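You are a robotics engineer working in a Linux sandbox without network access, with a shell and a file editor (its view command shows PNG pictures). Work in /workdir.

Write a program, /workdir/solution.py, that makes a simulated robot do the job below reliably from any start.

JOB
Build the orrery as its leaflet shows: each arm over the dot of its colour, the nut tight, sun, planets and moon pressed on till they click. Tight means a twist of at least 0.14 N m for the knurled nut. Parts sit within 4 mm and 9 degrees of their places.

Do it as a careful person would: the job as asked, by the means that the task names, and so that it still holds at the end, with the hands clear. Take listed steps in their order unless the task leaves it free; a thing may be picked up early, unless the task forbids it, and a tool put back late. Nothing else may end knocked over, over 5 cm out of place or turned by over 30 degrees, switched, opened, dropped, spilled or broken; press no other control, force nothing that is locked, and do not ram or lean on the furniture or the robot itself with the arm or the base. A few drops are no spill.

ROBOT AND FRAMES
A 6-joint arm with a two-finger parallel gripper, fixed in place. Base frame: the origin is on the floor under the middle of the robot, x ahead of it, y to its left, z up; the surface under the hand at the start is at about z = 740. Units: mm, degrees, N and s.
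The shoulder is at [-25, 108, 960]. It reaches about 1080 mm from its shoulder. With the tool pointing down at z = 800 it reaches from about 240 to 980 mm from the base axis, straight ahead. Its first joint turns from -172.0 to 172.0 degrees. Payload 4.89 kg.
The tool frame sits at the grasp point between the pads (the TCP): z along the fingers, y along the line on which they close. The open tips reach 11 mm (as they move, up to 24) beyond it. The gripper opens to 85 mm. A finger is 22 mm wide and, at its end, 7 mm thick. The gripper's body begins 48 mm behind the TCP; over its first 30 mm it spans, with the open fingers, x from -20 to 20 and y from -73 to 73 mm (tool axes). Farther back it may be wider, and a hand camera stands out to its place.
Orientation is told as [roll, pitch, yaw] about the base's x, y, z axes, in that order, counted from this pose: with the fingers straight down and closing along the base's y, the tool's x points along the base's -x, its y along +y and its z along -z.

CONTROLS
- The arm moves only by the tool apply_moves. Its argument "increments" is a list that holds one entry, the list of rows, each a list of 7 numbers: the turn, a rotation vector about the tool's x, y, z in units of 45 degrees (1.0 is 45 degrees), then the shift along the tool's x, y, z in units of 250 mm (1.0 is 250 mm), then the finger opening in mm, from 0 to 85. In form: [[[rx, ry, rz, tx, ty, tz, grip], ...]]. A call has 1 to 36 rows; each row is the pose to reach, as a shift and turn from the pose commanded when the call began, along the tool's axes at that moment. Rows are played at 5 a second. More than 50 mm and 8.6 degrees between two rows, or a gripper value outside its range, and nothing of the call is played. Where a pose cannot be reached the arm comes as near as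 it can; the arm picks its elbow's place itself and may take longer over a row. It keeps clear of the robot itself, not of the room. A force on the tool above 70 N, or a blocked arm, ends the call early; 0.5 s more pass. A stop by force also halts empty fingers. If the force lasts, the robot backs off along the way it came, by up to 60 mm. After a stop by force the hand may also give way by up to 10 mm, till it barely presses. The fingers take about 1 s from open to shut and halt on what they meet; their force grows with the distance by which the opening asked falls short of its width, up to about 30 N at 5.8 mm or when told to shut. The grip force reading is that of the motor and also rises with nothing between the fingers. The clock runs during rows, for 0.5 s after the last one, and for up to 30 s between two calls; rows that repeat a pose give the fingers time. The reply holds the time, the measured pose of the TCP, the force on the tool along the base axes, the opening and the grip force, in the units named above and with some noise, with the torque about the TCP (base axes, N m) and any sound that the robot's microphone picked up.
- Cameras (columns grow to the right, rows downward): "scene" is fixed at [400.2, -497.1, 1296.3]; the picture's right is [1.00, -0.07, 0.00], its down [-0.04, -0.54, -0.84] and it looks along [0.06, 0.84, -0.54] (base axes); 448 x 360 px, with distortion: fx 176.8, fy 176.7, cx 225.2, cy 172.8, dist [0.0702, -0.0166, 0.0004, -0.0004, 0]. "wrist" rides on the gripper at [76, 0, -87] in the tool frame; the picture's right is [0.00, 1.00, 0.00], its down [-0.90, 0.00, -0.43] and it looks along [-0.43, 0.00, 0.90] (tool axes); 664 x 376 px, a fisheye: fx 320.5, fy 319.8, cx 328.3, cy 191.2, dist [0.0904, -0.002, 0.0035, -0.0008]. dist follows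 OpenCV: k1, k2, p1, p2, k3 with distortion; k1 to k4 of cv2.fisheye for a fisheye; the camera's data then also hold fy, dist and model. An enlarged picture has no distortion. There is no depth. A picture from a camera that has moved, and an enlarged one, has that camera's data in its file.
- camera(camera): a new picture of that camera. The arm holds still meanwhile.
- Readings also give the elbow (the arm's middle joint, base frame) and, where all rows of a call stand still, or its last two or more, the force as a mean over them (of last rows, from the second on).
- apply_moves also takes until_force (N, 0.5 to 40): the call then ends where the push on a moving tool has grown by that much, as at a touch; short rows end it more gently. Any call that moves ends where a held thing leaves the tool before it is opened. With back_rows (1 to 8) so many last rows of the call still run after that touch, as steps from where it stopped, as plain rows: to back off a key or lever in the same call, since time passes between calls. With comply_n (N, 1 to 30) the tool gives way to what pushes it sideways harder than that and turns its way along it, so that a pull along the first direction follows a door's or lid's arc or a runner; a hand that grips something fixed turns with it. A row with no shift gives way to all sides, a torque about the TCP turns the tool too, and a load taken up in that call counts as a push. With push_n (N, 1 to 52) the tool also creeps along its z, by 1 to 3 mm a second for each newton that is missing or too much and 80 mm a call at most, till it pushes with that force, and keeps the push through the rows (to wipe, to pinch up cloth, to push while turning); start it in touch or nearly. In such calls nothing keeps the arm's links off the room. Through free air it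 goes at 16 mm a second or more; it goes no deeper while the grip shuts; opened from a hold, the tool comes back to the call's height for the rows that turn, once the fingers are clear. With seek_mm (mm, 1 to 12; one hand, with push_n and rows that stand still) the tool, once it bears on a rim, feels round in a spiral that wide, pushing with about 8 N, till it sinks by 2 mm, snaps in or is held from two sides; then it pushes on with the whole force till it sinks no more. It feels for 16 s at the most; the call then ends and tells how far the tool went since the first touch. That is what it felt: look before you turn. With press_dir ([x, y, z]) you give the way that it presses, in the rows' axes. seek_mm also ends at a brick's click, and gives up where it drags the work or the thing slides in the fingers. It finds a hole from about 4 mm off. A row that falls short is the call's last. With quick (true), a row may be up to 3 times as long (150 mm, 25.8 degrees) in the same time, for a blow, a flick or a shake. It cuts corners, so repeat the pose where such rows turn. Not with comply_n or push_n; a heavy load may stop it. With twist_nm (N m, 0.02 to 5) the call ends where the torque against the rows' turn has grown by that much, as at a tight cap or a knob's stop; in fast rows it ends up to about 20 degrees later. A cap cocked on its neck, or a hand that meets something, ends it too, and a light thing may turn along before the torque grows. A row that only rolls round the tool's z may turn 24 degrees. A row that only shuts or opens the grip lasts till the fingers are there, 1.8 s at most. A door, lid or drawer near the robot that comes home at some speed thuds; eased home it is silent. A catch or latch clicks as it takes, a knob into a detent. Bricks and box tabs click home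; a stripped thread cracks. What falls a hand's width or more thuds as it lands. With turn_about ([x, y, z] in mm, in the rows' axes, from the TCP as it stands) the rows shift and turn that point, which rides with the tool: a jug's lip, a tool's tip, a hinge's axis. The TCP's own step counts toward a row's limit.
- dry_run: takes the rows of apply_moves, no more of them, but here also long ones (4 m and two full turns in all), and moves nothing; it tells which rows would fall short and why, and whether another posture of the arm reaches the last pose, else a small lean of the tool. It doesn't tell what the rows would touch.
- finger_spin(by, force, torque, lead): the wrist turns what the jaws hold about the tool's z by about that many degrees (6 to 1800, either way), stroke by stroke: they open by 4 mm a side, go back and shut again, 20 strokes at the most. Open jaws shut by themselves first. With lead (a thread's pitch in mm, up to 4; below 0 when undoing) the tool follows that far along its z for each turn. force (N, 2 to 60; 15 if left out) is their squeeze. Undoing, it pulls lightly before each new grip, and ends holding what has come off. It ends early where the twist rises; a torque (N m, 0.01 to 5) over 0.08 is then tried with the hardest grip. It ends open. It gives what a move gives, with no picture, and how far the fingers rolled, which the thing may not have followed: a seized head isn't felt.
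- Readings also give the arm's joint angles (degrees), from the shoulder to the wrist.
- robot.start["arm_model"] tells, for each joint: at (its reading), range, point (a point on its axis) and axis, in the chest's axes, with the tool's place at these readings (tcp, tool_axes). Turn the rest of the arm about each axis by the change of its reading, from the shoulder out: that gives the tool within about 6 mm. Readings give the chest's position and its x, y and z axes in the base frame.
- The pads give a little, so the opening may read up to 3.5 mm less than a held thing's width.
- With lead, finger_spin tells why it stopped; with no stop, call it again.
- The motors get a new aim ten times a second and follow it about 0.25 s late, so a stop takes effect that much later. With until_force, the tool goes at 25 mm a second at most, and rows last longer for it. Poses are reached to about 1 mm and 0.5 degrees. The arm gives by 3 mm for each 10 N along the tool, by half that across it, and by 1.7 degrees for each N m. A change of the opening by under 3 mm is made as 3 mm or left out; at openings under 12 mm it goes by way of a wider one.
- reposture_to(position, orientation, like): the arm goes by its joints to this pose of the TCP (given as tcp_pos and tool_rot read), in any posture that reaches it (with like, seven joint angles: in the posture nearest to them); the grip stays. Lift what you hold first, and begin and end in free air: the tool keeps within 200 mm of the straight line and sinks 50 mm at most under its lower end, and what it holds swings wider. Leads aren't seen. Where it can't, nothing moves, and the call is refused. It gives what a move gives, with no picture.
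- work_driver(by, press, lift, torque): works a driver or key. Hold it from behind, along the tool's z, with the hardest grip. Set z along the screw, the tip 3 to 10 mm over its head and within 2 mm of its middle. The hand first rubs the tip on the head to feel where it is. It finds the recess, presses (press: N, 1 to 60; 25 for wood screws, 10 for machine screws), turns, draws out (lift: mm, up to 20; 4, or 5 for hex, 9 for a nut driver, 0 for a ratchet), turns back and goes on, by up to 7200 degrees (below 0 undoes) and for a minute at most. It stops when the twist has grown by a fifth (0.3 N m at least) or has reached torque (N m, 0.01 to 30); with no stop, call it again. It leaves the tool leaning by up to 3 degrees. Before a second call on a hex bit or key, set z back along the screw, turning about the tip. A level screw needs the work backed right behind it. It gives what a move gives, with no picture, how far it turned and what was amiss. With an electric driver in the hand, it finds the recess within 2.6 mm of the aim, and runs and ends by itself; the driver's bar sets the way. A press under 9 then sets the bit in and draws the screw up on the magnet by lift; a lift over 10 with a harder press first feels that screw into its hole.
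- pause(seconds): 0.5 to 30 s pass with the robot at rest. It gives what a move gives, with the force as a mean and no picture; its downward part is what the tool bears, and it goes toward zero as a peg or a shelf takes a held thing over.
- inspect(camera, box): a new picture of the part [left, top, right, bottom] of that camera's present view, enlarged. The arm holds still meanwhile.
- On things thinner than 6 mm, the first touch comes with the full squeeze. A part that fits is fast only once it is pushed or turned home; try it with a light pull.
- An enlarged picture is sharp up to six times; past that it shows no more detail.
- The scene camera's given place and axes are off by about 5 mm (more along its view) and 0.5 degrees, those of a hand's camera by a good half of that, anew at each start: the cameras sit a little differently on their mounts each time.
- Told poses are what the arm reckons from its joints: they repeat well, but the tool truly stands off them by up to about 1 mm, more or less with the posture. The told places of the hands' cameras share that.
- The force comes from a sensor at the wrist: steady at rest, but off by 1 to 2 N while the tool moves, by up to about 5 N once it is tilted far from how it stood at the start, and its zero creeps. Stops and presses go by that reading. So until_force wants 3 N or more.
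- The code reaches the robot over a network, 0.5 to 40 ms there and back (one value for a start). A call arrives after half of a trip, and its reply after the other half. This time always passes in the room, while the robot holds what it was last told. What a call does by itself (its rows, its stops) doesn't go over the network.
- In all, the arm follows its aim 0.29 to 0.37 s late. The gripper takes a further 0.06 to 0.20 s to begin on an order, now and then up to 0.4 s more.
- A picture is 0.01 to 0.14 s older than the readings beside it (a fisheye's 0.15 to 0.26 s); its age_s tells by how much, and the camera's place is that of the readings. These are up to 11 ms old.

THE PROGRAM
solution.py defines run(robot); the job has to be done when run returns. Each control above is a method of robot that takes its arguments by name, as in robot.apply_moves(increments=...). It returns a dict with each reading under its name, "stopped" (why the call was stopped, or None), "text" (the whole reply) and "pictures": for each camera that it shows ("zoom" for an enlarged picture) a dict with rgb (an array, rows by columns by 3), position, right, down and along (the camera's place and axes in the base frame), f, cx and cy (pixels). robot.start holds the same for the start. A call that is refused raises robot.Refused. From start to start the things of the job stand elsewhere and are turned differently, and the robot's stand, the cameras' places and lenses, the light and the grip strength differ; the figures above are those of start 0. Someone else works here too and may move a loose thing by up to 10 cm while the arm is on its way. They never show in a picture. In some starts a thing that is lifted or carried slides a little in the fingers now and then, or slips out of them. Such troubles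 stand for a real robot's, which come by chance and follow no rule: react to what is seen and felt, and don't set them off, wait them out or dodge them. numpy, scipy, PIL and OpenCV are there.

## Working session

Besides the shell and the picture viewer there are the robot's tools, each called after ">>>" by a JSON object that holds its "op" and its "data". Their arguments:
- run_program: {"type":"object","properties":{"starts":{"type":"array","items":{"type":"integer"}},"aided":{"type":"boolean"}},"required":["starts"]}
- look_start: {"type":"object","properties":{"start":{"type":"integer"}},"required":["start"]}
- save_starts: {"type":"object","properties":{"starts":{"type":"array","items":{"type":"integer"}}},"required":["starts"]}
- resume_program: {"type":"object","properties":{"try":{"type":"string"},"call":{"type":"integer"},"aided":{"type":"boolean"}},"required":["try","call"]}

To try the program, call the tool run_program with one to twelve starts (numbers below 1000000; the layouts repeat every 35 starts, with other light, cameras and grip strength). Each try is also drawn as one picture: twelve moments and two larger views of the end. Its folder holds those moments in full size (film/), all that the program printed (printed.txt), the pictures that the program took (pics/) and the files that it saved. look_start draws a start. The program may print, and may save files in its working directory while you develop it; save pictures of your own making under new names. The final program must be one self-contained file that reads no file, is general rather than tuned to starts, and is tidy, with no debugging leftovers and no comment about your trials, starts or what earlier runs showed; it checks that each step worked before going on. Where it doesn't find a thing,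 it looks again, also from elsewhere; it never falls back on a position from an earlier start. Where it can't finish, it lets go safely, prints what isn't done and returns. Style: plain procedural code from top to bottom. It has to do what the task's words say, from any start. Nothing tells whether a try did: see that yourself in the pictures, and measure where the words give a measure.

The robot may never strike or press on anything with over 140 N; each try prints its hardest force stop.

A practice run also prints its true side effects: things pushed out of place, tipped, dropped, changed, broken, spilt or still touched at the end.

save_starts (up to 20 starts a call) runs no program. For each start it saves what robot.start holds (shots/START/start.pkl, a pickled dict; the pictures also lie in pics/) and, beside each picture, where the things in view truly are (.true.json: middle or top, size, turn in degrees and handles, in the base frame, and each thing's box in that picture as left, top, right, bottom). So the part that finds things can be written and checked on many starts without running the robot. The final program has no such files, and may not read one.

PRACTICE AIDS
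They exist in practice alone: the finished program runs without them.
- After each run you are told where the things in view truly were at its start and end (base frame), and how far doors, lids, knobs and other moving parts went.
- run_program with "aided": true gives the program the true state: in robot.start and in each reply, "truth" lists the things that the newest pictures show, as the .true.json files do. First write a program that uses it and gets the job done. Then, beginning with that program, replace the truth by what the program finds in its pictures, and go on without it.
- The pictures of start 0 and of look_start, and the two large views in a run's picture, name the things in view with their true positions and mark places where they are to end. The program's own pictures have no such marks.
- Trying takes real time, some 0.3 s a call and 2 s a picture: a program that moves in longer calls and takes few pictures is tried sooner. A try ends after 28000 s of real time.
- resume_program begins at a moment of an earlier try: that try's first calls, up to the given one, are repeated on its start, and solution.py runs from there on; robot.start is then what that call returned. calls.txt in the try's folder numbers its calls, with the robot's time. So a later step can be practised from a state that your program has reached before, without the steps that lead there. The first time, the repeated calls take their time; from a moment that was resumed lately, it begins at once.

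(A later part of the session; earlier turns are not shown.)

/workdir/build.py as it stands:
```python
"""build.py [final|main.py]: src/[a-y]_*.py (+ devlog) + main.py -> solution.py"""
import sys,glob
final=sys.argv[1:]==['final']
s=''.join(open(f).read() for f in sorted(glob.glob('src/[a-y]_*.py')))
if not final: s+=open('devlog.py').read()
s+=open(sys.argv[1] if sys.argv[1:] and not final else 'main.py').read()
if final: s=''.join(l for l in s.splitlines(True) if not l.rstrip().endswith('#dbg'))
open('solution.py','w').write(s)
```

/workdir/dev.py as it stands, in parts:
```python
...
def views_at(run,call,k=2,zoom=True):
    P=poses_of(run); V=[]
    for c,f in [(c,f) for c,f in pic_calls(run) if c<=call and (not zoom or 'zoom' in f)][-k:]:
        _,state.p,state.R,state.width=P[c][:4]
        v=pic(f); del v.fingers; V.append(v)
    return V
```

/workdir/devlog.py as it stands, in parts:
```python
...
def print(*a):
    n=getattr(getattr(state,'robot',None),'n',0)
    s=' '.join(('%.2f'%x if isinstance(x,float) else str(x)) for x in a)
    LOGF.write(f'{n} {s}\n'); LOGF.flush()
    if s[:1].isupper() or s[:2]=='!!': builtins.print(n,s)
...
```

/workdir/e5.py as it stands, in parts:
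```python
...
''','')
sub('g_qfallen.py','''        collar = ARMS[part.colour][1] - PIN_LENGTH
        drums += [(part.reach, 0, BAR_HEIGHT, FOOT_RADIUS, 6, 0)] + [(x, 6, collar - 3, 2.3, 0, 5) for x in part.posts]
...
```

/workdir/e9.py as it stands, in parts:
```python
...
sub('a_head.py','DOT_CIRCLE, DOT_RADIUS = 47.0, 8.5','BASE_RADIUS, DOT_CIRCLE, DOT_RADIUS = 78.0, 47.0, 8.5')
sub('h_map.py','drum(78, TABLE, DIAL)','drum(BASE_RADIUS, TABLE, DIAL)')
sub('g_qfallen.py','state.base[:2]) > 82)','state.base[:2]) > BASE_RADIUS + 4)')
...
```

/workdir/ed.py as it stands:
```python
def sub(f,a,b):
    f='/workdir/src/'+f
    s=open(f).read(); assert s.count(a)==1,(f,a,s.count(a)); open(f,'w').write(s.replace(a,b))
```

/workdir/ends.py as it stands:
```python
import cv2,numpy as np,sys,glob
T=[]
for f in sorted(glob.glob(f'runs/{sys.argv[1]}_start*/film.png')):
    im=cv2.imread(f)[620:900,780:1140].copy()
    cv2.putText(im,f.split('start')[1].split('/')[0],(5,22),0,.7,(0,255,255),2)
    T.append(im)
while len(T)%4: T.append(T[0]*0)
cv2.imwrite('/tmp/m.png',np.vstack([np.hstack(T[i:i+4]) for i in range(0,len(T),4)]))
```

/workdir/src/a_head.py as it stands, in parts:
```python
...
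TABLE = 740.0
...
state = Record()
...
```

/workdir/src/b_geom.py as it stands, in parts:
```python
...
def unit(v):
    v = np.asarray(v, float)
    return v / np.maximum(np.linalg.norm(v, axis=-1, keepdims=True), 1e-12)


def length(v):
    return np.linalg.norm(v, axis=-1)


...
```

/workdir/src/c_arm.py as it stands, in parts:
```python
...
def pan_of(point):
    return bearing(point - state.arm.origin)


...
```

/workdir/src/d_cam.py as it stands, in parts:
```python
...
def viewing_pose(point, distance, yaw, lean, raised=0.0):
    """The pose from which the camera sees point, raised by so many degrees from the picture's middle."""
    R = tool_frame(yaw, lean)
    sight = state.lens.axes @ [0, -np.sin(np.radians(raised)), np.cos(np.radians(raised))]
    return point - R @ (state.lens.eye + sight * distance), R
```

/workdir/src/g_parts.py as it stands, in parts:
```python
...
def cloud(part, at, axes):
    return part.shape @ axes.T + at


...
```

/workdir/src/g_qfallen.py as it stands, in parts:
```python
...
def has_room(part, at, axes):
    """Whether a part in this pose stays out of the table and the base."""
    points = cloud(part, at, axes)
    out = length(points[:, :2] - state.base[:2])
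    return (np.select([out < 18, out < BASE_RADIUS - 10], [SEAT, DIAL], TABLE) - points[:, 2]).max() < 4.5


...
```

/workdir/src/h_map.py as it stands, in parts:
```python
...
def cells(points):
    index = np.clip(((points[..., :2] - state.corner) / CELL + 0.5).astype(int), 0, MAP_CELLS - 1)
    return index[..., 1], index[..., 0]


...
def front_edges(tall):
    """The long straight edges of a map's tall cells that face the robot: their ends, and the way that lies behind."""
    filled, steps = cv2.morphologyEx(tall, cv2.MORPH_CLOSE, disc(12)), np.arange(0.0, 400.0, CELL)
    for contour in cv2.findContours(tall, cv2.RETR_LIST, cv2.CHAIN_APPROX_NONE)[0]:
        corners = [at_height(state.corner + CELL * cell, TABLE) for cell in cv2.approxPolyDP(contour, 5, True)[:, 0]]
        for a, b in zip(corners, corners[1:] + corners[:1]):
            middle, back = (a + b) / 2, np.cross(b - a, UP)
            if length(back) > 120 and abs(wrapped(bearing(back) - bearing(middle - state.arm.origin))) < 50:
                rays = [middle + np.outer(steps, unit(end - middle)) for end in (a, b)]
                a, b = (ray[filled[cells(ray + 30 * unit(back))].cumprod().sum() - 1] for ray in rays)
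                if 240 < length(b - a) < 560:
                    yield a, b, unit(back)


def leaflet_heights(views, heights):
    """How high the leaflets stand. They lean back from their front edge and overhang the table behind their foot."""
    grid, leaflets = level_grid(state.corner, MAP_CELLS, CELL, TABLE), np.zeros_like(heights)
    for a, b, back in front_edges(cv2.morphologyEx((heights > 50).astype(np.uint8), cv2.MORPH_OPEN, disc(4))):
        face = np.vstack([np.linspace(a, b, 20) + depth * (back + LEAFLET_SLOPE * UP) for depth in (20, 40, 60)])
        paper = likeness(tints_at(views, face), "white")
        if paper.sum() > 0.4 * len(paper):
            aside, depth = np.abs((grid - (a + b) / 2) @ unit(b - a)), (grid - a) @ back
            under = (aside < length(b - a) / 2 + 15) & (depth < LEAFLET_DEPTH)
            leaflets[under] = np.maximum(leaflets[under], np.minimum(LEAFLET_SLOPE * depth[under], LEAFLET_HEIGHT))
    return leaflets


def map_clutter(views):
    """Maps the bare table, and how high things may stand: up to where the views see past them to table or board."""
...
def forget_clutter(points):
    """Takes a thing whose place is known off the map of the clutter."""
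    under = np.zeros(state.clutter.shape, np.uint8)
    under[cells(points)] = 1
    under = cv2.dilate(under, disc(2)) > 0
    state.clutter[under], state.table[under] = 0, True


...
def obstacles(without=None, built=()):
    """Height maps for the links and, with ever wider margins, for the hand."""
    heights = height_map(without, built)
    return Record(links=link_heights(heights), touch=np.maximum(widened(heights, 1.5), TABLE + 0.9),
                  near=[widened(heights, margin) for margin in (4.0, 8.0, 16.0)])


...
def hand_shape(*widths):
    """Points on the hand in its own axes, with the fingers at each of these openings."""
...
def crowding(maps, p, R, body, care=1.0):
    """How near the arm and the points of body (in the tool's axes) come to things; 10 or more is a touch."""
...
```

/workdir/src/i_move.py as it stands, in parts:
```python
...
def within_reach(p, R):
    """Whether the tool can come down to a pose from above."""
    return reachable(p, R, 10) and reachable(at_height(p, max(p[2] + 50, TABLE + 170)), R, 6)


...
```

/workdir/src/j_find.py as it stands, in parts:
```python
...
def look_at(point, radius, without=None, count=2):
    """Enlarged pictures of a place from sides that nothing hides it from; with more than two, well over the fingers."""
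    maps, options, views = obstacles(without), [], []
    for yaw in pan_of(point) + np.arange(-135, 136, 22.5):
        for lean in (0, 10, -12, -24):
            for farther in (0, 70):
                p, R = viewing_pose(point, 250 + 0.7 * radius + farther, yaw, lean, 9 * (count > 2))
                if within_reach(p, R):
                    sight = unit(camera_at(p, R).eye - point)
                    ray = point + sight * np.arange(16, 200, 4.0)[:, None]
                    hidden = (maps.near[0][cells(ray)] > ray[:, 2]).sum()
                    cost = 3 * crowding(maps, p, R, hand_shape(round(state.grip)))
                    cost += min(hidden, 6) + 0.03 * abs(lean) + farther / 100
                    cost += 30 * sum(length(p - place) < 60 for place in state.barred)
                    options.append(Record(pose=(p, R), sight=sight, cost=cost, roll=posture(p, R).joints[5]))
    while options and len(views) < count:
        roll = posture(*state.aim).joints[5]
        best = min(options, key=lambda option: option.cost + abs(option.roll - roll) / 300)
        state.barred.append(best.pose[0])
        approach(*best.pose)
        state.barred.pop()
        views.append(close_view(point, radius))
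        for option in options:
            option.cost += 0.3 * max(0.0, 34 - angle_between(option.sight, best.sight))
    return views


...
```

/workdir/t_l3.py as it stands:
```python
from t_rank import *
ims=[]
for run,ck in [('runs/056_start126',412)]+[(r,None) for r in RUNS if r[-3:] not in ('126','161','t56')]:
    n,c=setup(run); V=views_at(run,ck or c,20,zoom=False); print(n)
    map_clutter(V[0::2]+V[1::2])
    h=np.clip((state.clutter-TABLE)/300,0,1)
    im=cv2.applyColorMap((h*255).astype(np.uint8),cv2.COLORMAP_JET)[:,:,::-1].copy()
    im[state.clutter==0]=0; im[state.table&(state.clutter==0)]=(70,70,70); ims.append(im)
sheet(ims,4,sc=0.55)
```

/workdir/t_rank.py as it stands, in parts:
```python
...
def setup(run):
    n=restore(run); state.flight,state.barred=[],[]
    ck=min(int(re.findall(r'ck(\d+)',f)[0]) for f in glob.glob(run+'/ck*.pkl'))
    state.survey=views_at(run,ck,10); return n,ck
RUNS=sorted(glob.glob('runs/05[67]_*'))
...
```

View /tmp/m.png

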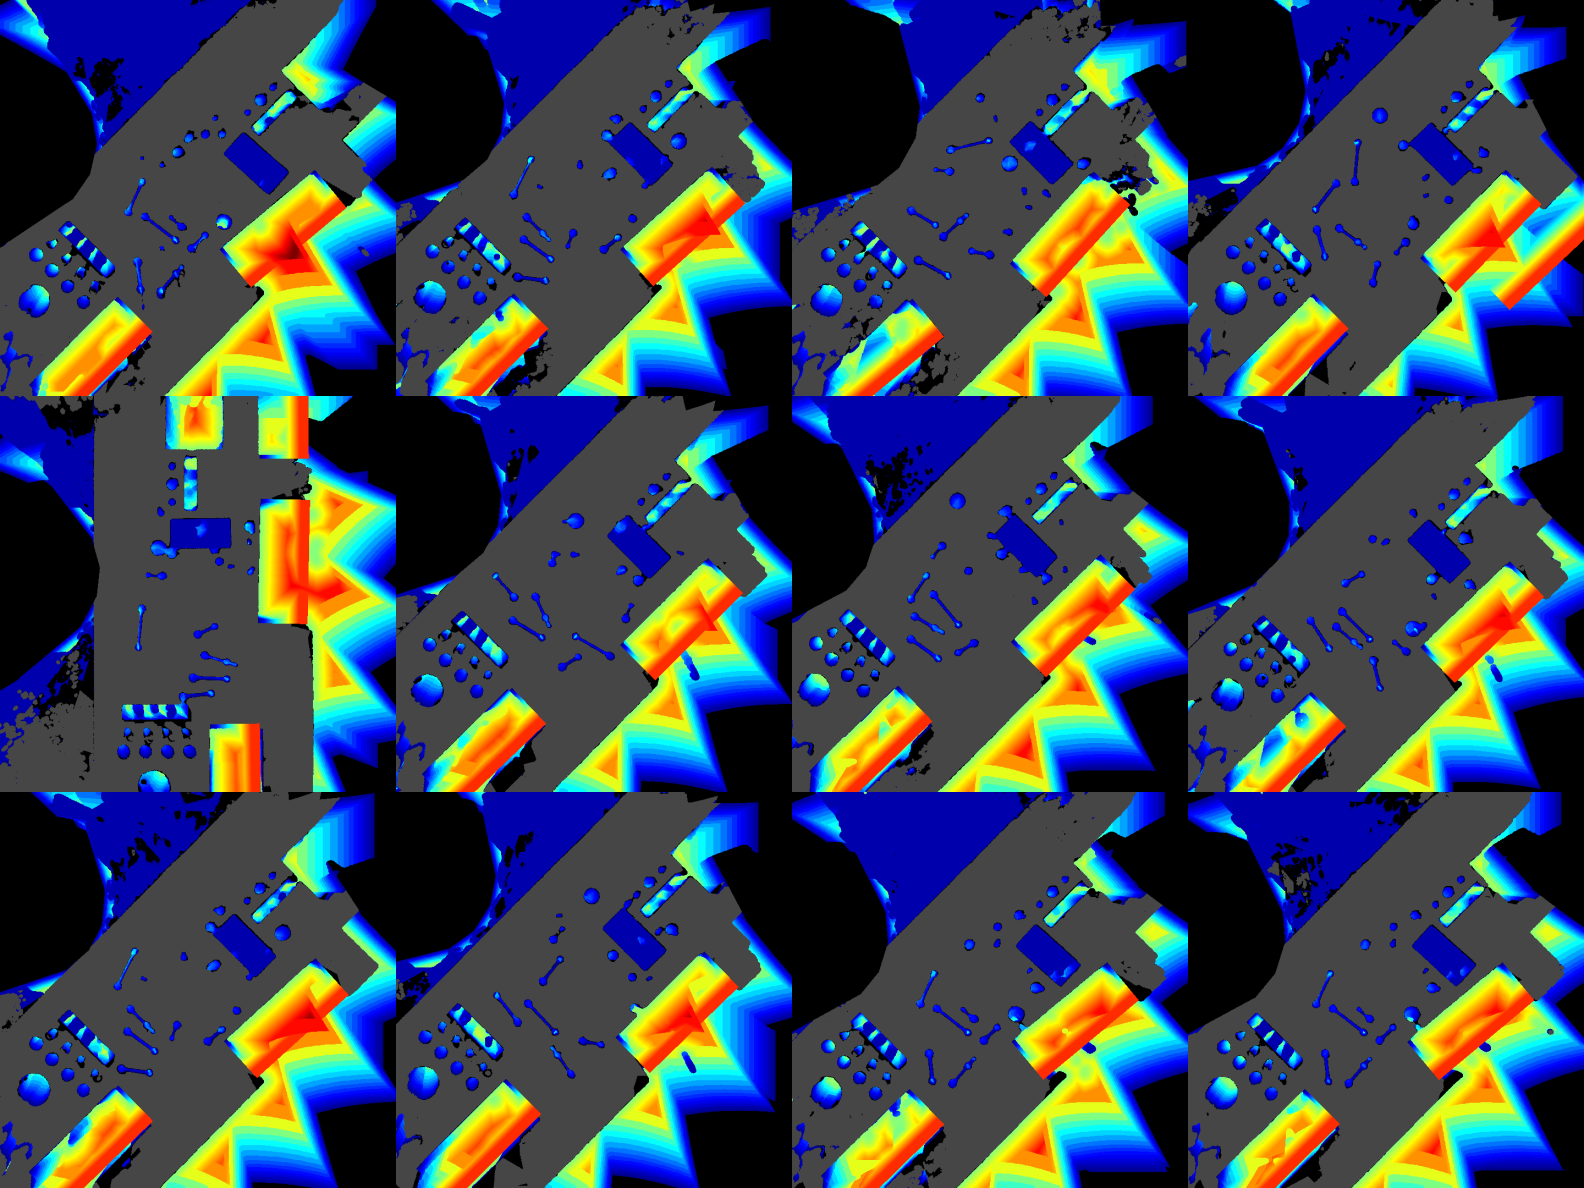

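```bash
cd /workdir && cat > /tmp/e.py <<'E'
from ed import sub
sub('h_map.py','''ray[filled[cells(ray + 30 * unit(back))].cumprod().sum() - 1]''','''ray[int(filled[cells(ray + 30 * unit(back))].cumprod().sum()) - 1]''')
sub('h_map.py','''length(b - a) / 2 + 15)''','''length(b - a) / 2 + 5)''')
sub('g_qfallen.py','''    """Whether a part in this pose stays out of the table and the base."""
    points = cloud(part, at, axes)
    out = length(points[:, :2] - state.base[:2])
''','''    """Whether a part in this pose stays out of the table and the base, and is not up in the air."""
    points = cloud(part, at, axes)
    out = length(points[:, :2] - state.base[:2])
    if out.min() > 160 and points[:, 2].min() > TABLE + 26:
        return False
''')
E
PYTHONPATH=. python3 /tmp/e.py; grep -n 'has_room\|look_at(' src/*.py; cat > t_l4.py <<'E'
from t_rank import *
def options(point,radius,part):
    maps=obstacles(part); out=[]
    for yaw in pan_of(point)+np.arange(-135,136,22.5):
        for lean in (0,10,-12,-24):
            for farther in (0,70):
                p,R=viewing_pose(point,250+0.7*radius+farther,yaw,lean,0)
                if within_reach(p,R): out.append(crowding(maps,p,R,hand_shape(40)))
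    return np.sort(out)
for run in RUNS:
    n,c=setup(run); V=views_at(run,c,20,zoom=False); map_clutter(V[0::2]+V[1::2])
    for part in state.parts.values():
        if part.at is not None and part.kind!='sphere': forget_clutter(cloud(part,part.at,part.axes))
    res=[]
    for part in state.parts.values():
        if part.at is None or part.name=='black planet': continue
        o=options(part.at,50,part); res.append(((o<10).sum(),len(o),part.name))
    print(n,sorted(res)[:2])
    if n==126: print(options(np.array([483,747,763.]),50,None)[::6])
E
python3 t_l4.py | sed 's/np.int64//g'
```

```text
src/g_qfallen.py:177:def has_room(part, at, axes):
src/g_qfallen.py:211:        fits.append((at, axes, quality * brassy(views, part, at[None], axes[None])[0] * has_room(part, at, axes)))
src/j_find.py:130:def look_at(point, radius, without=None, count=2):
src/j_find.py:165:        if fit[2] > 0.58 and has_room(part, *fit[:2]):
src/j_find.py:177:    views = look_at(at_height(middle, max(middle[2], TABLE) + 6), radius, part, 3 if part.fell and out else 2)
src/j_find.py:200:        views = look_at(last, radius, count=4)
126 [((21), 22, 'blue planet'), ((67), 80, 'red planet')]
[  0.     0.     1.5   16.63  34.19 138.8  153.54 163.68 192.12 227.48]
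132 [((20), 25, 'gear'), ((61), 64, 'nut')]
142 [((35), 36, 'purple planet'), ((86), 88, 'green planet')]
145 [((18), 20, 'orange planet'), ((20), 20, 'blue planet')]
148 [((68), 71, 'sun'), ((76), 83, 'moon')]
150 [((46), 46, 'purple arm'), ((62), 65, 'black arm')]
155 [((18), 18, 'moon'), ((34), 34, 'orange planet')]
159 [((20), 20, 'orange planet'), ((26), 30, 'sun')]
161 [((21), 22, 'blue planet'), ((66), 79, 'red planet')]
167 [((20), 25, 'gear'), ((60), 63, 'nut')]
170 [((20), 23, 'sun'), ((25), 25, 'orange planet')]
21 [((21), 22, 'blue planet'), ((67), 80, 'red planet')]
56 [((21), 22, 'blue planet'), ((67), 80, 'red planet')]
91 [((22), 23, 'blue planet'), ((66), 79, 'red planet')]
```

```bash
cd /workdir && cat > /tmp/e.py <<'E'
from ed import sub
sub('j_find.py','''                if within_reach(p, R):
                    sight =''','''                crowded = crowding(maps, p, R, hand_shape(round(state.grip))) if within_reach(p, R) else np.inf
                if crowded < 18:
                    sight =''')
sub('j_find.py','''                    cost = 3 * crowding(maps, p, R, hand_shape(round(state.grip)))
                    cost += min(hidden, 6) + 0.03''','''                    cost = 3 * crowded + min(hidden, 6) + 0.03''')
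E
PYTHONPATH=. python3 /tmp/e.py; python3 build.py; timeout 500 python3 fake2.py 3 2>&1 | tail -3; python3 build.py final; python3 lint.py; cp solution.py /tmp/final_058.py; cp solution.py final_058.py; rm -rf src_058; cp -r src src_058
```

```text
339 The orrery is built.
== 3 sim 656 pics 92 real 26
unused top ['run'] dups []
dial_outline unused ['view'] undefined [] shadows []
front_edges unused [] undefined [] shadows ['rays']
attrs never read {'blur'}
2250 lines; >120: 0 >130: 0
   ? 2200 print(f"Setting down: {trouble}.")
   ? 2215 print(f"{part.name.capitalize()}: {trouble}.")
   ? 2248 print(f"Stopped: {trouble}.")
   ? 2250 print("Not mounted: " + ", ".join(missing) + "." if missing else "The orrery is built.")
```

```bash
cd /workdir && cat > /tmp/e.py <<'E'
from ed import sub
sub('h_map.py','''                rays = [middle''','''                halves = [middle''')
sub('h_map.py','''(ray[int(filled[cells(ray + 30 * unit(back))].cumprod().sum()) - 1] for ray in rays)''','''(half[int(filled[cells(half + 30 * unit(back))].cumprod().sum()) - 1] for half in halves)''')
E
PYTHONPATH=. python3 /tmp/e.py; python3 t_l3.py | wc -l; python3 build.py final; python3 lint.py | head -4; cp solution.py /tmp/final_058.py; cp solution.py final_058.py; rm -rf src_058; cp -r src src_058
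```

```text
12
unused top ['run'] dups []
dial_outline unused ['view'] undefined [] shadows []
attrs never read {'blur'}
2250 lines; >120: 0 >130: 0
```

>>> {"op": "run_program", "data": {"starts": [196,202,175,182,186,197,199,209]}}

```text
start 196: the program ran to its end; ended at 1918 s after 724 calls; force stops 0; side effects: none; picture: runs/058_start196/film.png
truly, at the start (base frame, mm): orrery base middle [721.0, 205.0, 812.0], turned -45.0 degrees; gear wheel middle [813.0, 292.0, 745.0], turned -136.0 degrees; purple arm middle [582.0, 315.0, 786.0], turned 38.0 degrees; orange arm middle [492.0, 202.0, 780.0], turned -65.0 degrees; red arm middle [505.0, 484.0, 774.0], turned 83.0 degrees; blue arm middle [620.0, 502.0, 768.0], turned -49.0 degrees; green arm middle [720.0, 365.0, 762.0], turned -44.0 degrees; black arm middle [643.0, 293.0, 756.0], turned -139.0 degrees; purple planet middle [645.0, 41.0, 755.0], turned -36.0 degrees; orange planet middle [827.0, -65.0, 753.0], turned -75.0 degrees; red planet middle [835.0, 342.0, 749.0], turned 157.0 degrees; blue planet middle [1003.0, 134.0, 761.0], turned -139.0 degrees; green planet middle [746.0, 35.0, 748.0], turned -158.0 degrees; knurled nut middle [747.0, -25.0, 746.0], turned 53.0 degrees; yellow sun middle [889.0, 197.0, 756.0], turned -81.0 degrees; small black knob middle [899.0, -105.0, 750.0], turned -5.0 degrees
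truly, at the end (base frame, mm): orrery base middle [721.0, 205.0, 812.0], turned -45.0 degrees; gear wheel middle [721.0, 205.0, 785.0], turned 135.0 degrees; purple arm middle [742.0, 272.0, 835.0], turned 73.0 degrees; orange arm middle [764.0, 163.0, 841.0], turned -45.0 degrees; red arm middle [674.0, 193.0, 850.0], turned -166.0 degrees; blue arm middle [775.0, 219.0, 852.0], turned 14.0 degrees; green arm middle [699.0, 229.0, 860.0], turned 134.0 degrees; black arm middle [714.0, 182.0, 866.0], turned -108.0 degrees; purple planet middle [764.0, 342.0, 887.0], turned -95.0 degrees; orange planet middle [810.0, 119.0, 891.0], turned -3.0 degrees; red planet middle [625.0, 180.0, 890.0], turned -104.0 degrees; blue planet middle [805.0, 226.0, 886.0], turned -63.0 degrees; white moon middle [835.0, 233.0, 881.0], turned 148.0 degrees; green planet middle [674.0, 254.0, 889.0], turned 158.0 degrees; black planet middle [705.0, 156.0, 886.0], turned 13.0 degrees; knurled nut middle [721.0, 205.0, 869.0], turned -126.0 degrees
Red planet: it is hemmed in, so others go first.
Blue planet: it is hemmed in, so others go first.
Black planet: it is hemmed in, so others go first.
Red planet: the hand met something on its way down.
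Red planet: the hand met something on its way down.
Blue planet: the table was not felt under the part.
Setting down: the table was not felt under the part.
Setting down: the table was not felt under the part.
Setting down: the table was not felt under the part.
Setting down: the table was not felt under the part.
Gear: the hand met something on its way down.
Green arm: the green arm is no longer in the fingers.
Green arm: the green arm is no longer in the fingers.
The orrery is built.

start 202: the program ran to its end; ended at 1925 s after 730 calls; force stops 0; side effects: none; picture: runs/058_start202/film.png
truly, at the start (base frame, mm): orrery base middle [687.0, 324.0, 812.0], turned -39.0 degrees; gear wheel middle [992.0, 117.0, 745.0], turned 30.0 degrees; purple arm middle [424.0, 248.0, 786.0], turned -64.0 degrees; orange arm middle [477.0, 509.0, 780.0], turned 36.0 degrees; red arm middle [457.0, 616.0, 774.0], turned 8.0 degrees; blue arm middle [479.0, 431.0, 768.0], turned 45.0 degrees; green arm middle [745.0, 490.0, 762.0], turned -39.0 degrees; black arm middle [600.0, 474.0, 756.0], turned 112.0 degrees; purple planet middle [728.0, 98.0, 755.0], turned 7.0 degrees; orange planet middle [762.0, 36.0, 752.0], turned 101.0 degrees; red planet middle [823.0, 195.0, 759.0], turned -17.0 degrees; blue planet middle [633.0, 201.0, 749.0], turned 177.0 degrees; white moon middle [489.0, 283.0, 746.0], turned 112.0 degrees; black planet middle [938.0, 181.0, 758.0], turned -127.0 degrees; knurled nut middle [825.0, 398.0, 746.0], turned 98.0 degrees; yellow sun middle [742.0, 232.0, 756.0], turned -134.0 degrees
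truly, at the end (base frame, mm): orrery base middle [686.0, 324.0, 812.0], turned -39.0 degrees; gear wheel middle [687.0, 323.0, 785.0], turned -98.0 degrees; purple arm middle [699.0, 393.0, 835.0], turned 80.0 degrees; orange arm middle [734.0, 286.0, 841.0], turned -39.0 degrees; red arm middle [641.0, 305.0, 850.0], turned -159.0 degrees; blue arm middle [739.0, 342.0, 852.0], turned 20.0 degrees; green arm middle [661.0, 344.0, 860.0], turned 140.0 degrees; black arm middle [682.0, 299.0, 866.0], turned -102.0 degrees; purple planet middle [713.0, 464.0, 888.0], turned 4.0 degrees; orange planet middle [784.0, 246.0, 890.0], turned 14.0 degrees; red planet middle [594.0, 287.0, 890.0], turned -121.0 degrees; blue planet middle [767.0, 352.0, 886.0], turned 121.0 degrees; white moon middle [797.0, 363.0, 881.0], turned 157.0 degrees; green planet middle [634.0, 367.0, 889.0], turned -171.0 degrees; black planet middle [676.0, 273.0, 886.0], turned 132.0 degrees; knurled nut middle [686.0, 324.0, 869.0], turned 100.0 degrees
Sun: the sun is no longer in the fingers.
Red planet: it is hemmed in, so others go first.
Green planet: the green planet is no longer in the fingers.
Black planet: it is hemmed in, so others go first.
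The orrery is built.

start 175: the program ran to its end; ended at 1869 s after 709 calls; force stops 0; side effects: none; picture: runs/058_start175/film.png
truly, at the start (base frame, mm): orrery base middle [776.0, 249.0, 812.0], turned -34.0 degrees; gear wheel middle [683.0, 10.0, 745.0], turned -117.0 degrees; purple arm middle [672.0, 343.0, 786.0], turned 32.0 degrees; orange arm middle [481.0, 239.0, 780.0], turned -47.0 degrees; red arm middle [510.0, 421.0, 774.0], turned 44.0 degrees; blue arm middle [634.0, 429.0, 768.0], turned 21.0 degrees; green arm middle [915.0, 298.0, 762.0], turned -45.0 degrees; black arm middle [604.0, 206.0, 756.0], turned -142.0 degrees; purple planet middle [671.0, 64.0, 755.0], turned 78.0 degrees; orange planet middle [888.0, -3.0, 765.0], turned -91.0 degrees; red planet middle [947.0, 213.0, 747.0], turned -102.0 degrees; blue planet middle [1033.0, 84.0, 761.0], turned -141.0 degrees; green planet middle [803.0, 39.0, 748.0], turned 170.0 degrees; black planet middle [774.0, -30.0, 746.0], turned 139.0 degrees; knurled nut middle [805.0, 412.0, 746.0], turned 7.0 degrees; yellow sun middle [875.0, 104.0, 756.0], turned 30.0 degrees
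truly, at the end (base frame, mm): orrery base middle [776.0, 249.0, 812.0], turned -34.0 degrees; gear wheel middle [776.0, 249.0, 785.0], turned -35.0 degrees; purple arm middle [784.0, 319.0, 835.0], turned 84.0 degrees; orange arm middle [827.0, 215.0, 841.0], turned -35.0 degrees; red arm middle [732.0, 228.0, 850.0], turned -155.0 degrees; blue arm middle [827.0, 272.0, 852.0], turned 24.0 degrees; green arm middle [750.0, 268.0, 861.0], turned 145.0 degrees; black arm middle [773.0, 224.0, 866.0], turned -97.0 degrees; purple planet middle [792.0, 391.0, 888.0], turned 138.0 degrees; orange planet middle [879.0, 180.0, 890.0], turned -169.0 degrees; red planet middle [686.0, 206.0, 890.0], turned -73.0 degrees; blue planet middle [855.0, 284.0, 886.0], turned 26.0 degrees; white moon middle [884.0, 297.0, 881.0], turned 12.0 degrees; green planet middle [721.0, 288.0, 889.0], turned -170.0 degrees; black planet middle [770.0, 197.0, 886.0], turned 20.0 degrees; knurled nut middle [776.0, 249.0, 869.0], turned 16.0 degrees
Blue planet: it is hemmed in, so others go first.
The orrery is built.

start 182: the program ran to its end; ended at 1987 s after 756 calls; force stops 0; side effects: none; picture: runs/058_start182/film.png
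truly, at the start (base frame, mm): orrery base middle [503.0, 526.0, 812.0], turned -43.0 degrees; gear wheel middle [822.0, 294.0, 745.0], turned 72.0 degrees; purple arm middle [399.0, 345.0, 786.0], turned -19.0 degrees; orange arm middle [305.0, 696.0, 780.0], turned 39.0 degrees; red arm middle [237.0, 716.0, 774.0], turned 43.0 degrees; blue arm middle [230.0, 540.0, 768.0], turned 47.0 degrees; green arm middle [461.0, 693.0, 762.0], turned 109.0 degrees; black arm middle [266.0, 427.0, 756.0], turned 169.0 degrees; purple planet middle [737.0, 513.0, 755.0], turned 147.0 degrees; orange planet middle [679.0, 482.0, 753.0], turned -10.0 degrees; blue planet middle [805.0, 263.0, 752.0], turned -16.0 degrees; green planet middle [762.0, 275.0, 748.0], turned 24.0 degrees; black planet middle [534.0, 647.0, 746.0], turned 93.0 degrees; knurled nut middle [646.0, 597.0, 746.0], turned -165.0 degrees; yellow sun middle [532.0, 274.0, 756.0], turned -109.0 degrees; green candle middle [42.0, 608.0, 795.0], turned -45.0 degrees
truly, at the end (base frame, mm): orrery base middle [503.0, 526.0, 812.0], turned -43.0 degrees; gear wheel middle [503.0, 526.0, 785.0], turned -163.0 degrees; purple arm middle [521.0, 594.0, 835.0], turned 75.0 degrees; orange arm middle [547.0, 485.0, 841.0], turned -44.0 degrees; red arm middle [456.0, 512.0, 850.0], turned -164.0 degrees; blue arm middle [556.0, 541.0, 852.0], turned 16.0 degrees; green arm middle [479.0, 549.0, 860.0], turned 136.0 degrees; black arm middle [496.0, 502.0, 866.0], turned -105.0 degrees; purple planet middle [541.0, 664.0, 888.0], turned 124.0 degrees; orange planet middle [593.0, 441.0, 891.0], turned -177.0 degrees; red planet middle [407.0, 498.0, 890.0], turned 38.0 degrees; blue planet middle [585.0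, 549.0, 886.0], turned 136.0 degrees; white moon middle [616.0, 558.0, 881.0], turned 103.0 degrees; green planet middle [454.0, 574.0, 889.0], turned 44.0 degrees; black planet middle [489.0, 476.0, 886.0], turned 138.0 degrees; knurled nut middle [503.0, 526.0, 869.0], turned -3.0 degrees
Blue planet: it is hemmed in, so others go first.
Orange planet: the orange planet is not on its pin.
The orrery is built.

start 186: the program ran to its end; ended at 1898 s after 735 calls; force stops 0; side effects: none; picture: runs/058_start186/film.png
truly, at the start (base frame, mm): orrery base middle [700.0, -297.0, 812.0], turned -135.0 degrees; gear wheel middle [442.0, -237.0, 745.0], turned 37.0 degrees; purple arm middle [711.0, -58.0, 786.0], turned 174.0 degrees; orange arm middle [775.0, 69.0, 780.0], turned -36.0 degrees; red arm middle [1005.0, -197.0, 774.0], turned 5.0 degrees; blue arm middle [911.0, -290.0, 768.0], turned 171.0 degrees; green arm middle [567.0, -148.0, 762.0], turned -158.0 degrees; black arm middle [814.0, -142.0, 756.0], turned -120.0 degrees; purple planet middle [591.0, -363.0, 755.0], turned -24.0 degrees; orange planet middle [510.0, -448.0, 764.0], turned -99.0 degrees; red planet middle [737.0, -518.0, 747.0], turned -85.0 degrees; blue planet middle [784.0, -478.0, 749.0], turned 167.0 degrees; green planet middle [534.0, -300.0, 748.0], turned -49.0 degrees; black planet middle [692.0, -489.0, 746.0], turned 158.0 degrees; knurled nut middle [826.0, -414.0, 746.0], turned 29.0 degrees; yellow sun middle [376.0, -365.0, 756.0], turned 149.0 degrees
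truly, at the end (base frame, mm): orrery base middle [700.0, -297.0, 812.0], turned -135.0 degrees; gear wheel middle [700.0, -297.0, 785.0], turned -12.0 degrees; purple arm middle [767.0, -317.0, 835.0], turned -16.0 degrees; orange arm middle [657.0, -340.0, 841.0], turned -135.0 degrees; red arm middle [687.0, -250.0, 850.0], turned 105.0 degrees; blue arm middle [713.0, -351.0, 852.0], turned -76.0 degrees; green arm middle [724.0, -274.0, 861.0], turned 44.0 degrees; black arm middle [676.0, -289.0, 866.0], turned 162.0 degrees; purple planet middle [837.0, -337.0, 888.0], turned 96.0 degrees; orange planet middle [613.0, -385.0, 890.0], turned 34.0 degrees; red planet middle [673.0, -201.0, 890.0], turned 67.0 degrees; blue planet middle [720.0, -380.0, 886.0], turned 41.0 degrees; white moon middle [727.0, -411.0, 881.0], turned 64.0 degrees; green planet middle [749.0, -250.0, 889.0], turned 9.0 degrees; black planet middle [650.0, -281.0, 886.0], turned -25.0 degrees; knurled nut middle [700.0, -297.0, 869.0], turned -6.0 degrees
Red planet: it is hemmed in, so others go first.
Moon: the moon is no longer in the fingers.
Purple planet: the purple planet has turned in the fingers.
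The orrery is built.

start 197: the program ran to its end; ended at 1734 s after 645 calls; force stops 0; side effects: none; picture: runs/058_start197/film.png
truly, at the start (base frame, mm): orrery base middle [486.0, 642.0, 812.0], turned 134.0 degrees; gear wheel middle [294.0, 465.0, 745.0], turned -130.0 degrees; purple arm middle [286.0, 950.0, 786.0], turned -9.0 degrees; orange arm middle [108.0, 800.0, 780.0], turned 25.0 degrees; red arm middle [310.0, 758.0, 774.0], turned -132.0 degrees; blue arm middle [166.0, 745.0, 768.0], turned 42.0 degrees; green arm middle [374.0, 565.0, 762.0], turned -70.0 degrees; black arm middle [279.0, 584.0, 756.0], turned -142.0 degrees; purple planet middle [635.0, 445.0, 755.0], turned 62.0 degrees; orange planet middle [635.0, 570.0, 753.0], turned 103.0 degrees; red planet middle [562.0, 500.0, 759.0], turned -24.0 degrees; blue planet middle [428.0, 344.0, 749.0], turned 18.0 degrees; white moon middle [431.0, 486.0, 746.0], turned 145.0 degrees; green planet middle [713.0, 532.0, 748.0], turned -148.0 degrees; black planet middle [375.0, 484.0, 746.0], turned -76.0 degrees; knurled nut middle [749.0, 482.0, 746.0], turned -30.0 degrees
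truly, at the end (base frame, mm): orrery base middle [487.0, 642.0, 812.0], turned 134.0 degrees; gear wheel middle [487.0, 642.0, 785.0], turned 13.0 degrees; purple arm middle [465.0, 575.0, 835.0], turned -107.0 degrees; orange arm middle [444.0, 685.0, 841.0], turned 134.0 degrees; red arm middle [534.0, 654.0, 850.0], turned 14.0 degrees; blue arm middle [432.0, 630.0, 852.0], turned -168.0 degrees; green arm middle [509.0, 618.0, 860.0], turned -47.0 degrees; black arm middle [494.0, 666.0, 866.0], turned 71.0 degrees; purple planet middle [442.0, 506.0, 887.0], turned -80.0 degrees; orange planet middle [400.0, 730.0, 891.0], turned -55.0 degrees; red planet middle [583.0, 667.0, 890.0], turned 32.0 degrees; blue planet middle [403.0, 624.0, 886.0], turned 138.0 degrees; white moon middle [372.0, 617.0, 881.0], turned 85.0 degrees; green planet middle [532.0, 592.0, 889.0], turned 72.0 degrees; black planet middle [503.0, 691.0, 886.0], turned -80.0 degrees; knurled nut middle [487.0, 642.0, 869.0], turned -7.0 degrees
Red planet: it is hemmed in, so others go first.
The orrery is built.

start 199: the program ran to its end; ended at 1702 s after 636 calls; force stops 0; side effects: none; picture: runs/058_start199/film.png
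truly, at the start (base frame, mm): orrery base middle [721.0, 205.0, 812.0], turned -45.0 degrees; gear wheel middle [806.0, 301.0, 745.0], turned 62.0 degrees; purple arm middle [494.0, 264.0, 786.0], turned 39.0 degrees; orange arm middle [535.0, 148.0, 780.0], turned -129.0 degrees; red arm middle [505.0, 402.0, 774.0], turned 12.0 degrees; blue arm middle [633.0, 468.0, 768.0], turned -34.0 degrees; green arm middle [586.0, 67.0, 762.0], turned 44.0 degrees; black arm middle [407.0, 337.0, 756.0], turned 135.0 degrees; purple planet middle [1005.0, 8.0, 755.0], turned 128.0 degrees; orange planet middle [707.0, -9.0, 753.0], turned 167.0 degrees; blue planet middle [724.0, -47.0, 749.0], turned 78.0 degrees; green planet middle [800.0, -49.0, 748.0], turned -173.0 degrees; black planet middle [997.0, 68.0, 752.0], turned -120.0 degrees; knurled nut middle [1054.0, 48.0, 746.0], turned 146.0 degrees; yellow sun middle [796.0, 283.0, 764.0], turned 68.0 degrees
truly, at the end (base frame, mm): orrery base middle [721.0, 205.0, 812.0], turned -45.0 degrees; gear wheel middle [721.0, 205.0, 785.0], turned 13.0 degrees; purple arm middle [741.0, 273.0, 835.0], turned 74.0 degrees; orange arm middle [764.0, 163.0, 841.0], turned -45.0 degrees; red arm middle [674.0, 192.0, 850.0], turned -165.0 degrees; blue arm middle [775.0, 218.0, 852.0], turned 14.0 degrees; green arm middle [698.0, 229.0, 861.0], turned 134.0 degrees; black arm middle [714.0, 181.0, 866.0], turned -106.0 degrees; purple planet middle [761.0, 343.0, 888.0], turned -153.0 degrees; orange planet middle [809.0, 118.0, 890.0], turned 26.0 degrees; red planet middle [625.0, 178.0, 889.0], turned 36.0 degrees; blue planet middle [805.0, 225.0, 886.0], turned 54.0 degrees; white moon middle [835.0, 232.0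, 881.0], turned 9.0 degrees; green planet middle [674.0, 254.0, 889.0], turned 124.0 degrees; black planet middle [707.0, 155.0, 886.0], turned -179.0 degrees; knurled nut middle [721.0, 205.0, 869.0], turned 166.0 degrees
The orrery is built.

start 209: the program ran to its end; ended at 2047 s after 778 calls; force stops 0; side effects: none; picture: runs/058_start209/film.png
truly, at the start (base frame, mm): orrery base middle [721.0, 205.0, 812.0], turned -45.0 degrees; gear wheel middle [531.0, 296.0, 745.0], turned 126.0 degrees; purple arm middle [664.0, 391.0, 786.0], turned 56.0 degrees; orange arm middle [524.0, 524.0, 780.0], turned 72.0 degrees; red arm middle [397.0, 244.0, 774.0], turned -24.0 degrees; blue arm middle [609.0, 486.0, 768.0], turned 51.0 degrees; green arm middle [860.0, 270.0, 762.0], turned 42.0 degrees; black arm middle [536.0, 185.0, 756.0], turned 162.0 degrees; purple planet middle [733.0, -40.0, 755.0], turned 58.0 degrees; orange planet middle [867.0, -75.0, 753.0], turned 146.0 degrees; red planet middle [732.0, 63.0, 747.0], turned 11.0 degrees; blue planet middle [595.0, 89.0, 749.0], turned -145.0 degrees; white moon middle [679.0, -17.0, 746.0], turned 146.0 degrees; green planet middle [945.0, 134.0, 760.0], turned 158.0 degrees; black planet middle [743.0, -117.0, 746.0], turned 39.0 degrees; knurled nut middle [1052.0, 94.0, 746.0], turned -107.0 degrees
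truly, at the end (base frame, mm): orrery base middle [721.0, 205.0, 812.0], turned -45.0 degrees; gear wheel middle [721.0, 205.0, 785.0], turned 17.0 degrees; purple arm middle [742.0, 272.0, 835.0], turned 74.0 degrees; orange arm middle [764.0, 162.0, 841.0], turned -45.0 degrees; red arm middle [674.0, 192.0, 850.0], turned -165.0 degrees; blue arm middle [775.0, 218.0, 852.0], turned 14.0 degrees; green arm middle [699.0, 229.0, 860.0], turned 134.0 degrees; black arm middle [714.0, 181.0, 866.0], turned -108.0 degrees; purple planet middle [763.0, 342.0, 888.0], turned 50.0 degrees; orange planet middle [810.0, 118.0, 891.0], turned -134.0 degrees; red planet middle [625.0, 179.0, 890.0], turned -91.0 degrees; blue planet middle [805.0, 225.0, 886.0], turned 33.0 degrees; white moon middle [836.0, 233.0, 881.0], turned 80.0 degrees; green planet middle [674.0, 254.0, 889.0], turned 179.0 degrees; black planet middle [705.0, 156.0, 886.0], turned 104.0 degrees; knurled nut middle [721.0, 205.0, 869.0], turned -150.0 degrees
Sun: the sun is no longer in the fingers.
Green planet: it is hemmed in, so others go first.
Green arm: the green arm is no longer in the fingers.
Purple planet: the purple planet is no longer in the fingers.
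The orrery is built.
```

```bash
cd /workdir; cmp solution.py final_058.py && echo same; python3 ends.py 058; ls runs/058_start196 | head; ls runs/058_start196/pics | wc -l
```

```text
same
calls.txt
film
film.png
pics
printed.txt
solution.py
350
```

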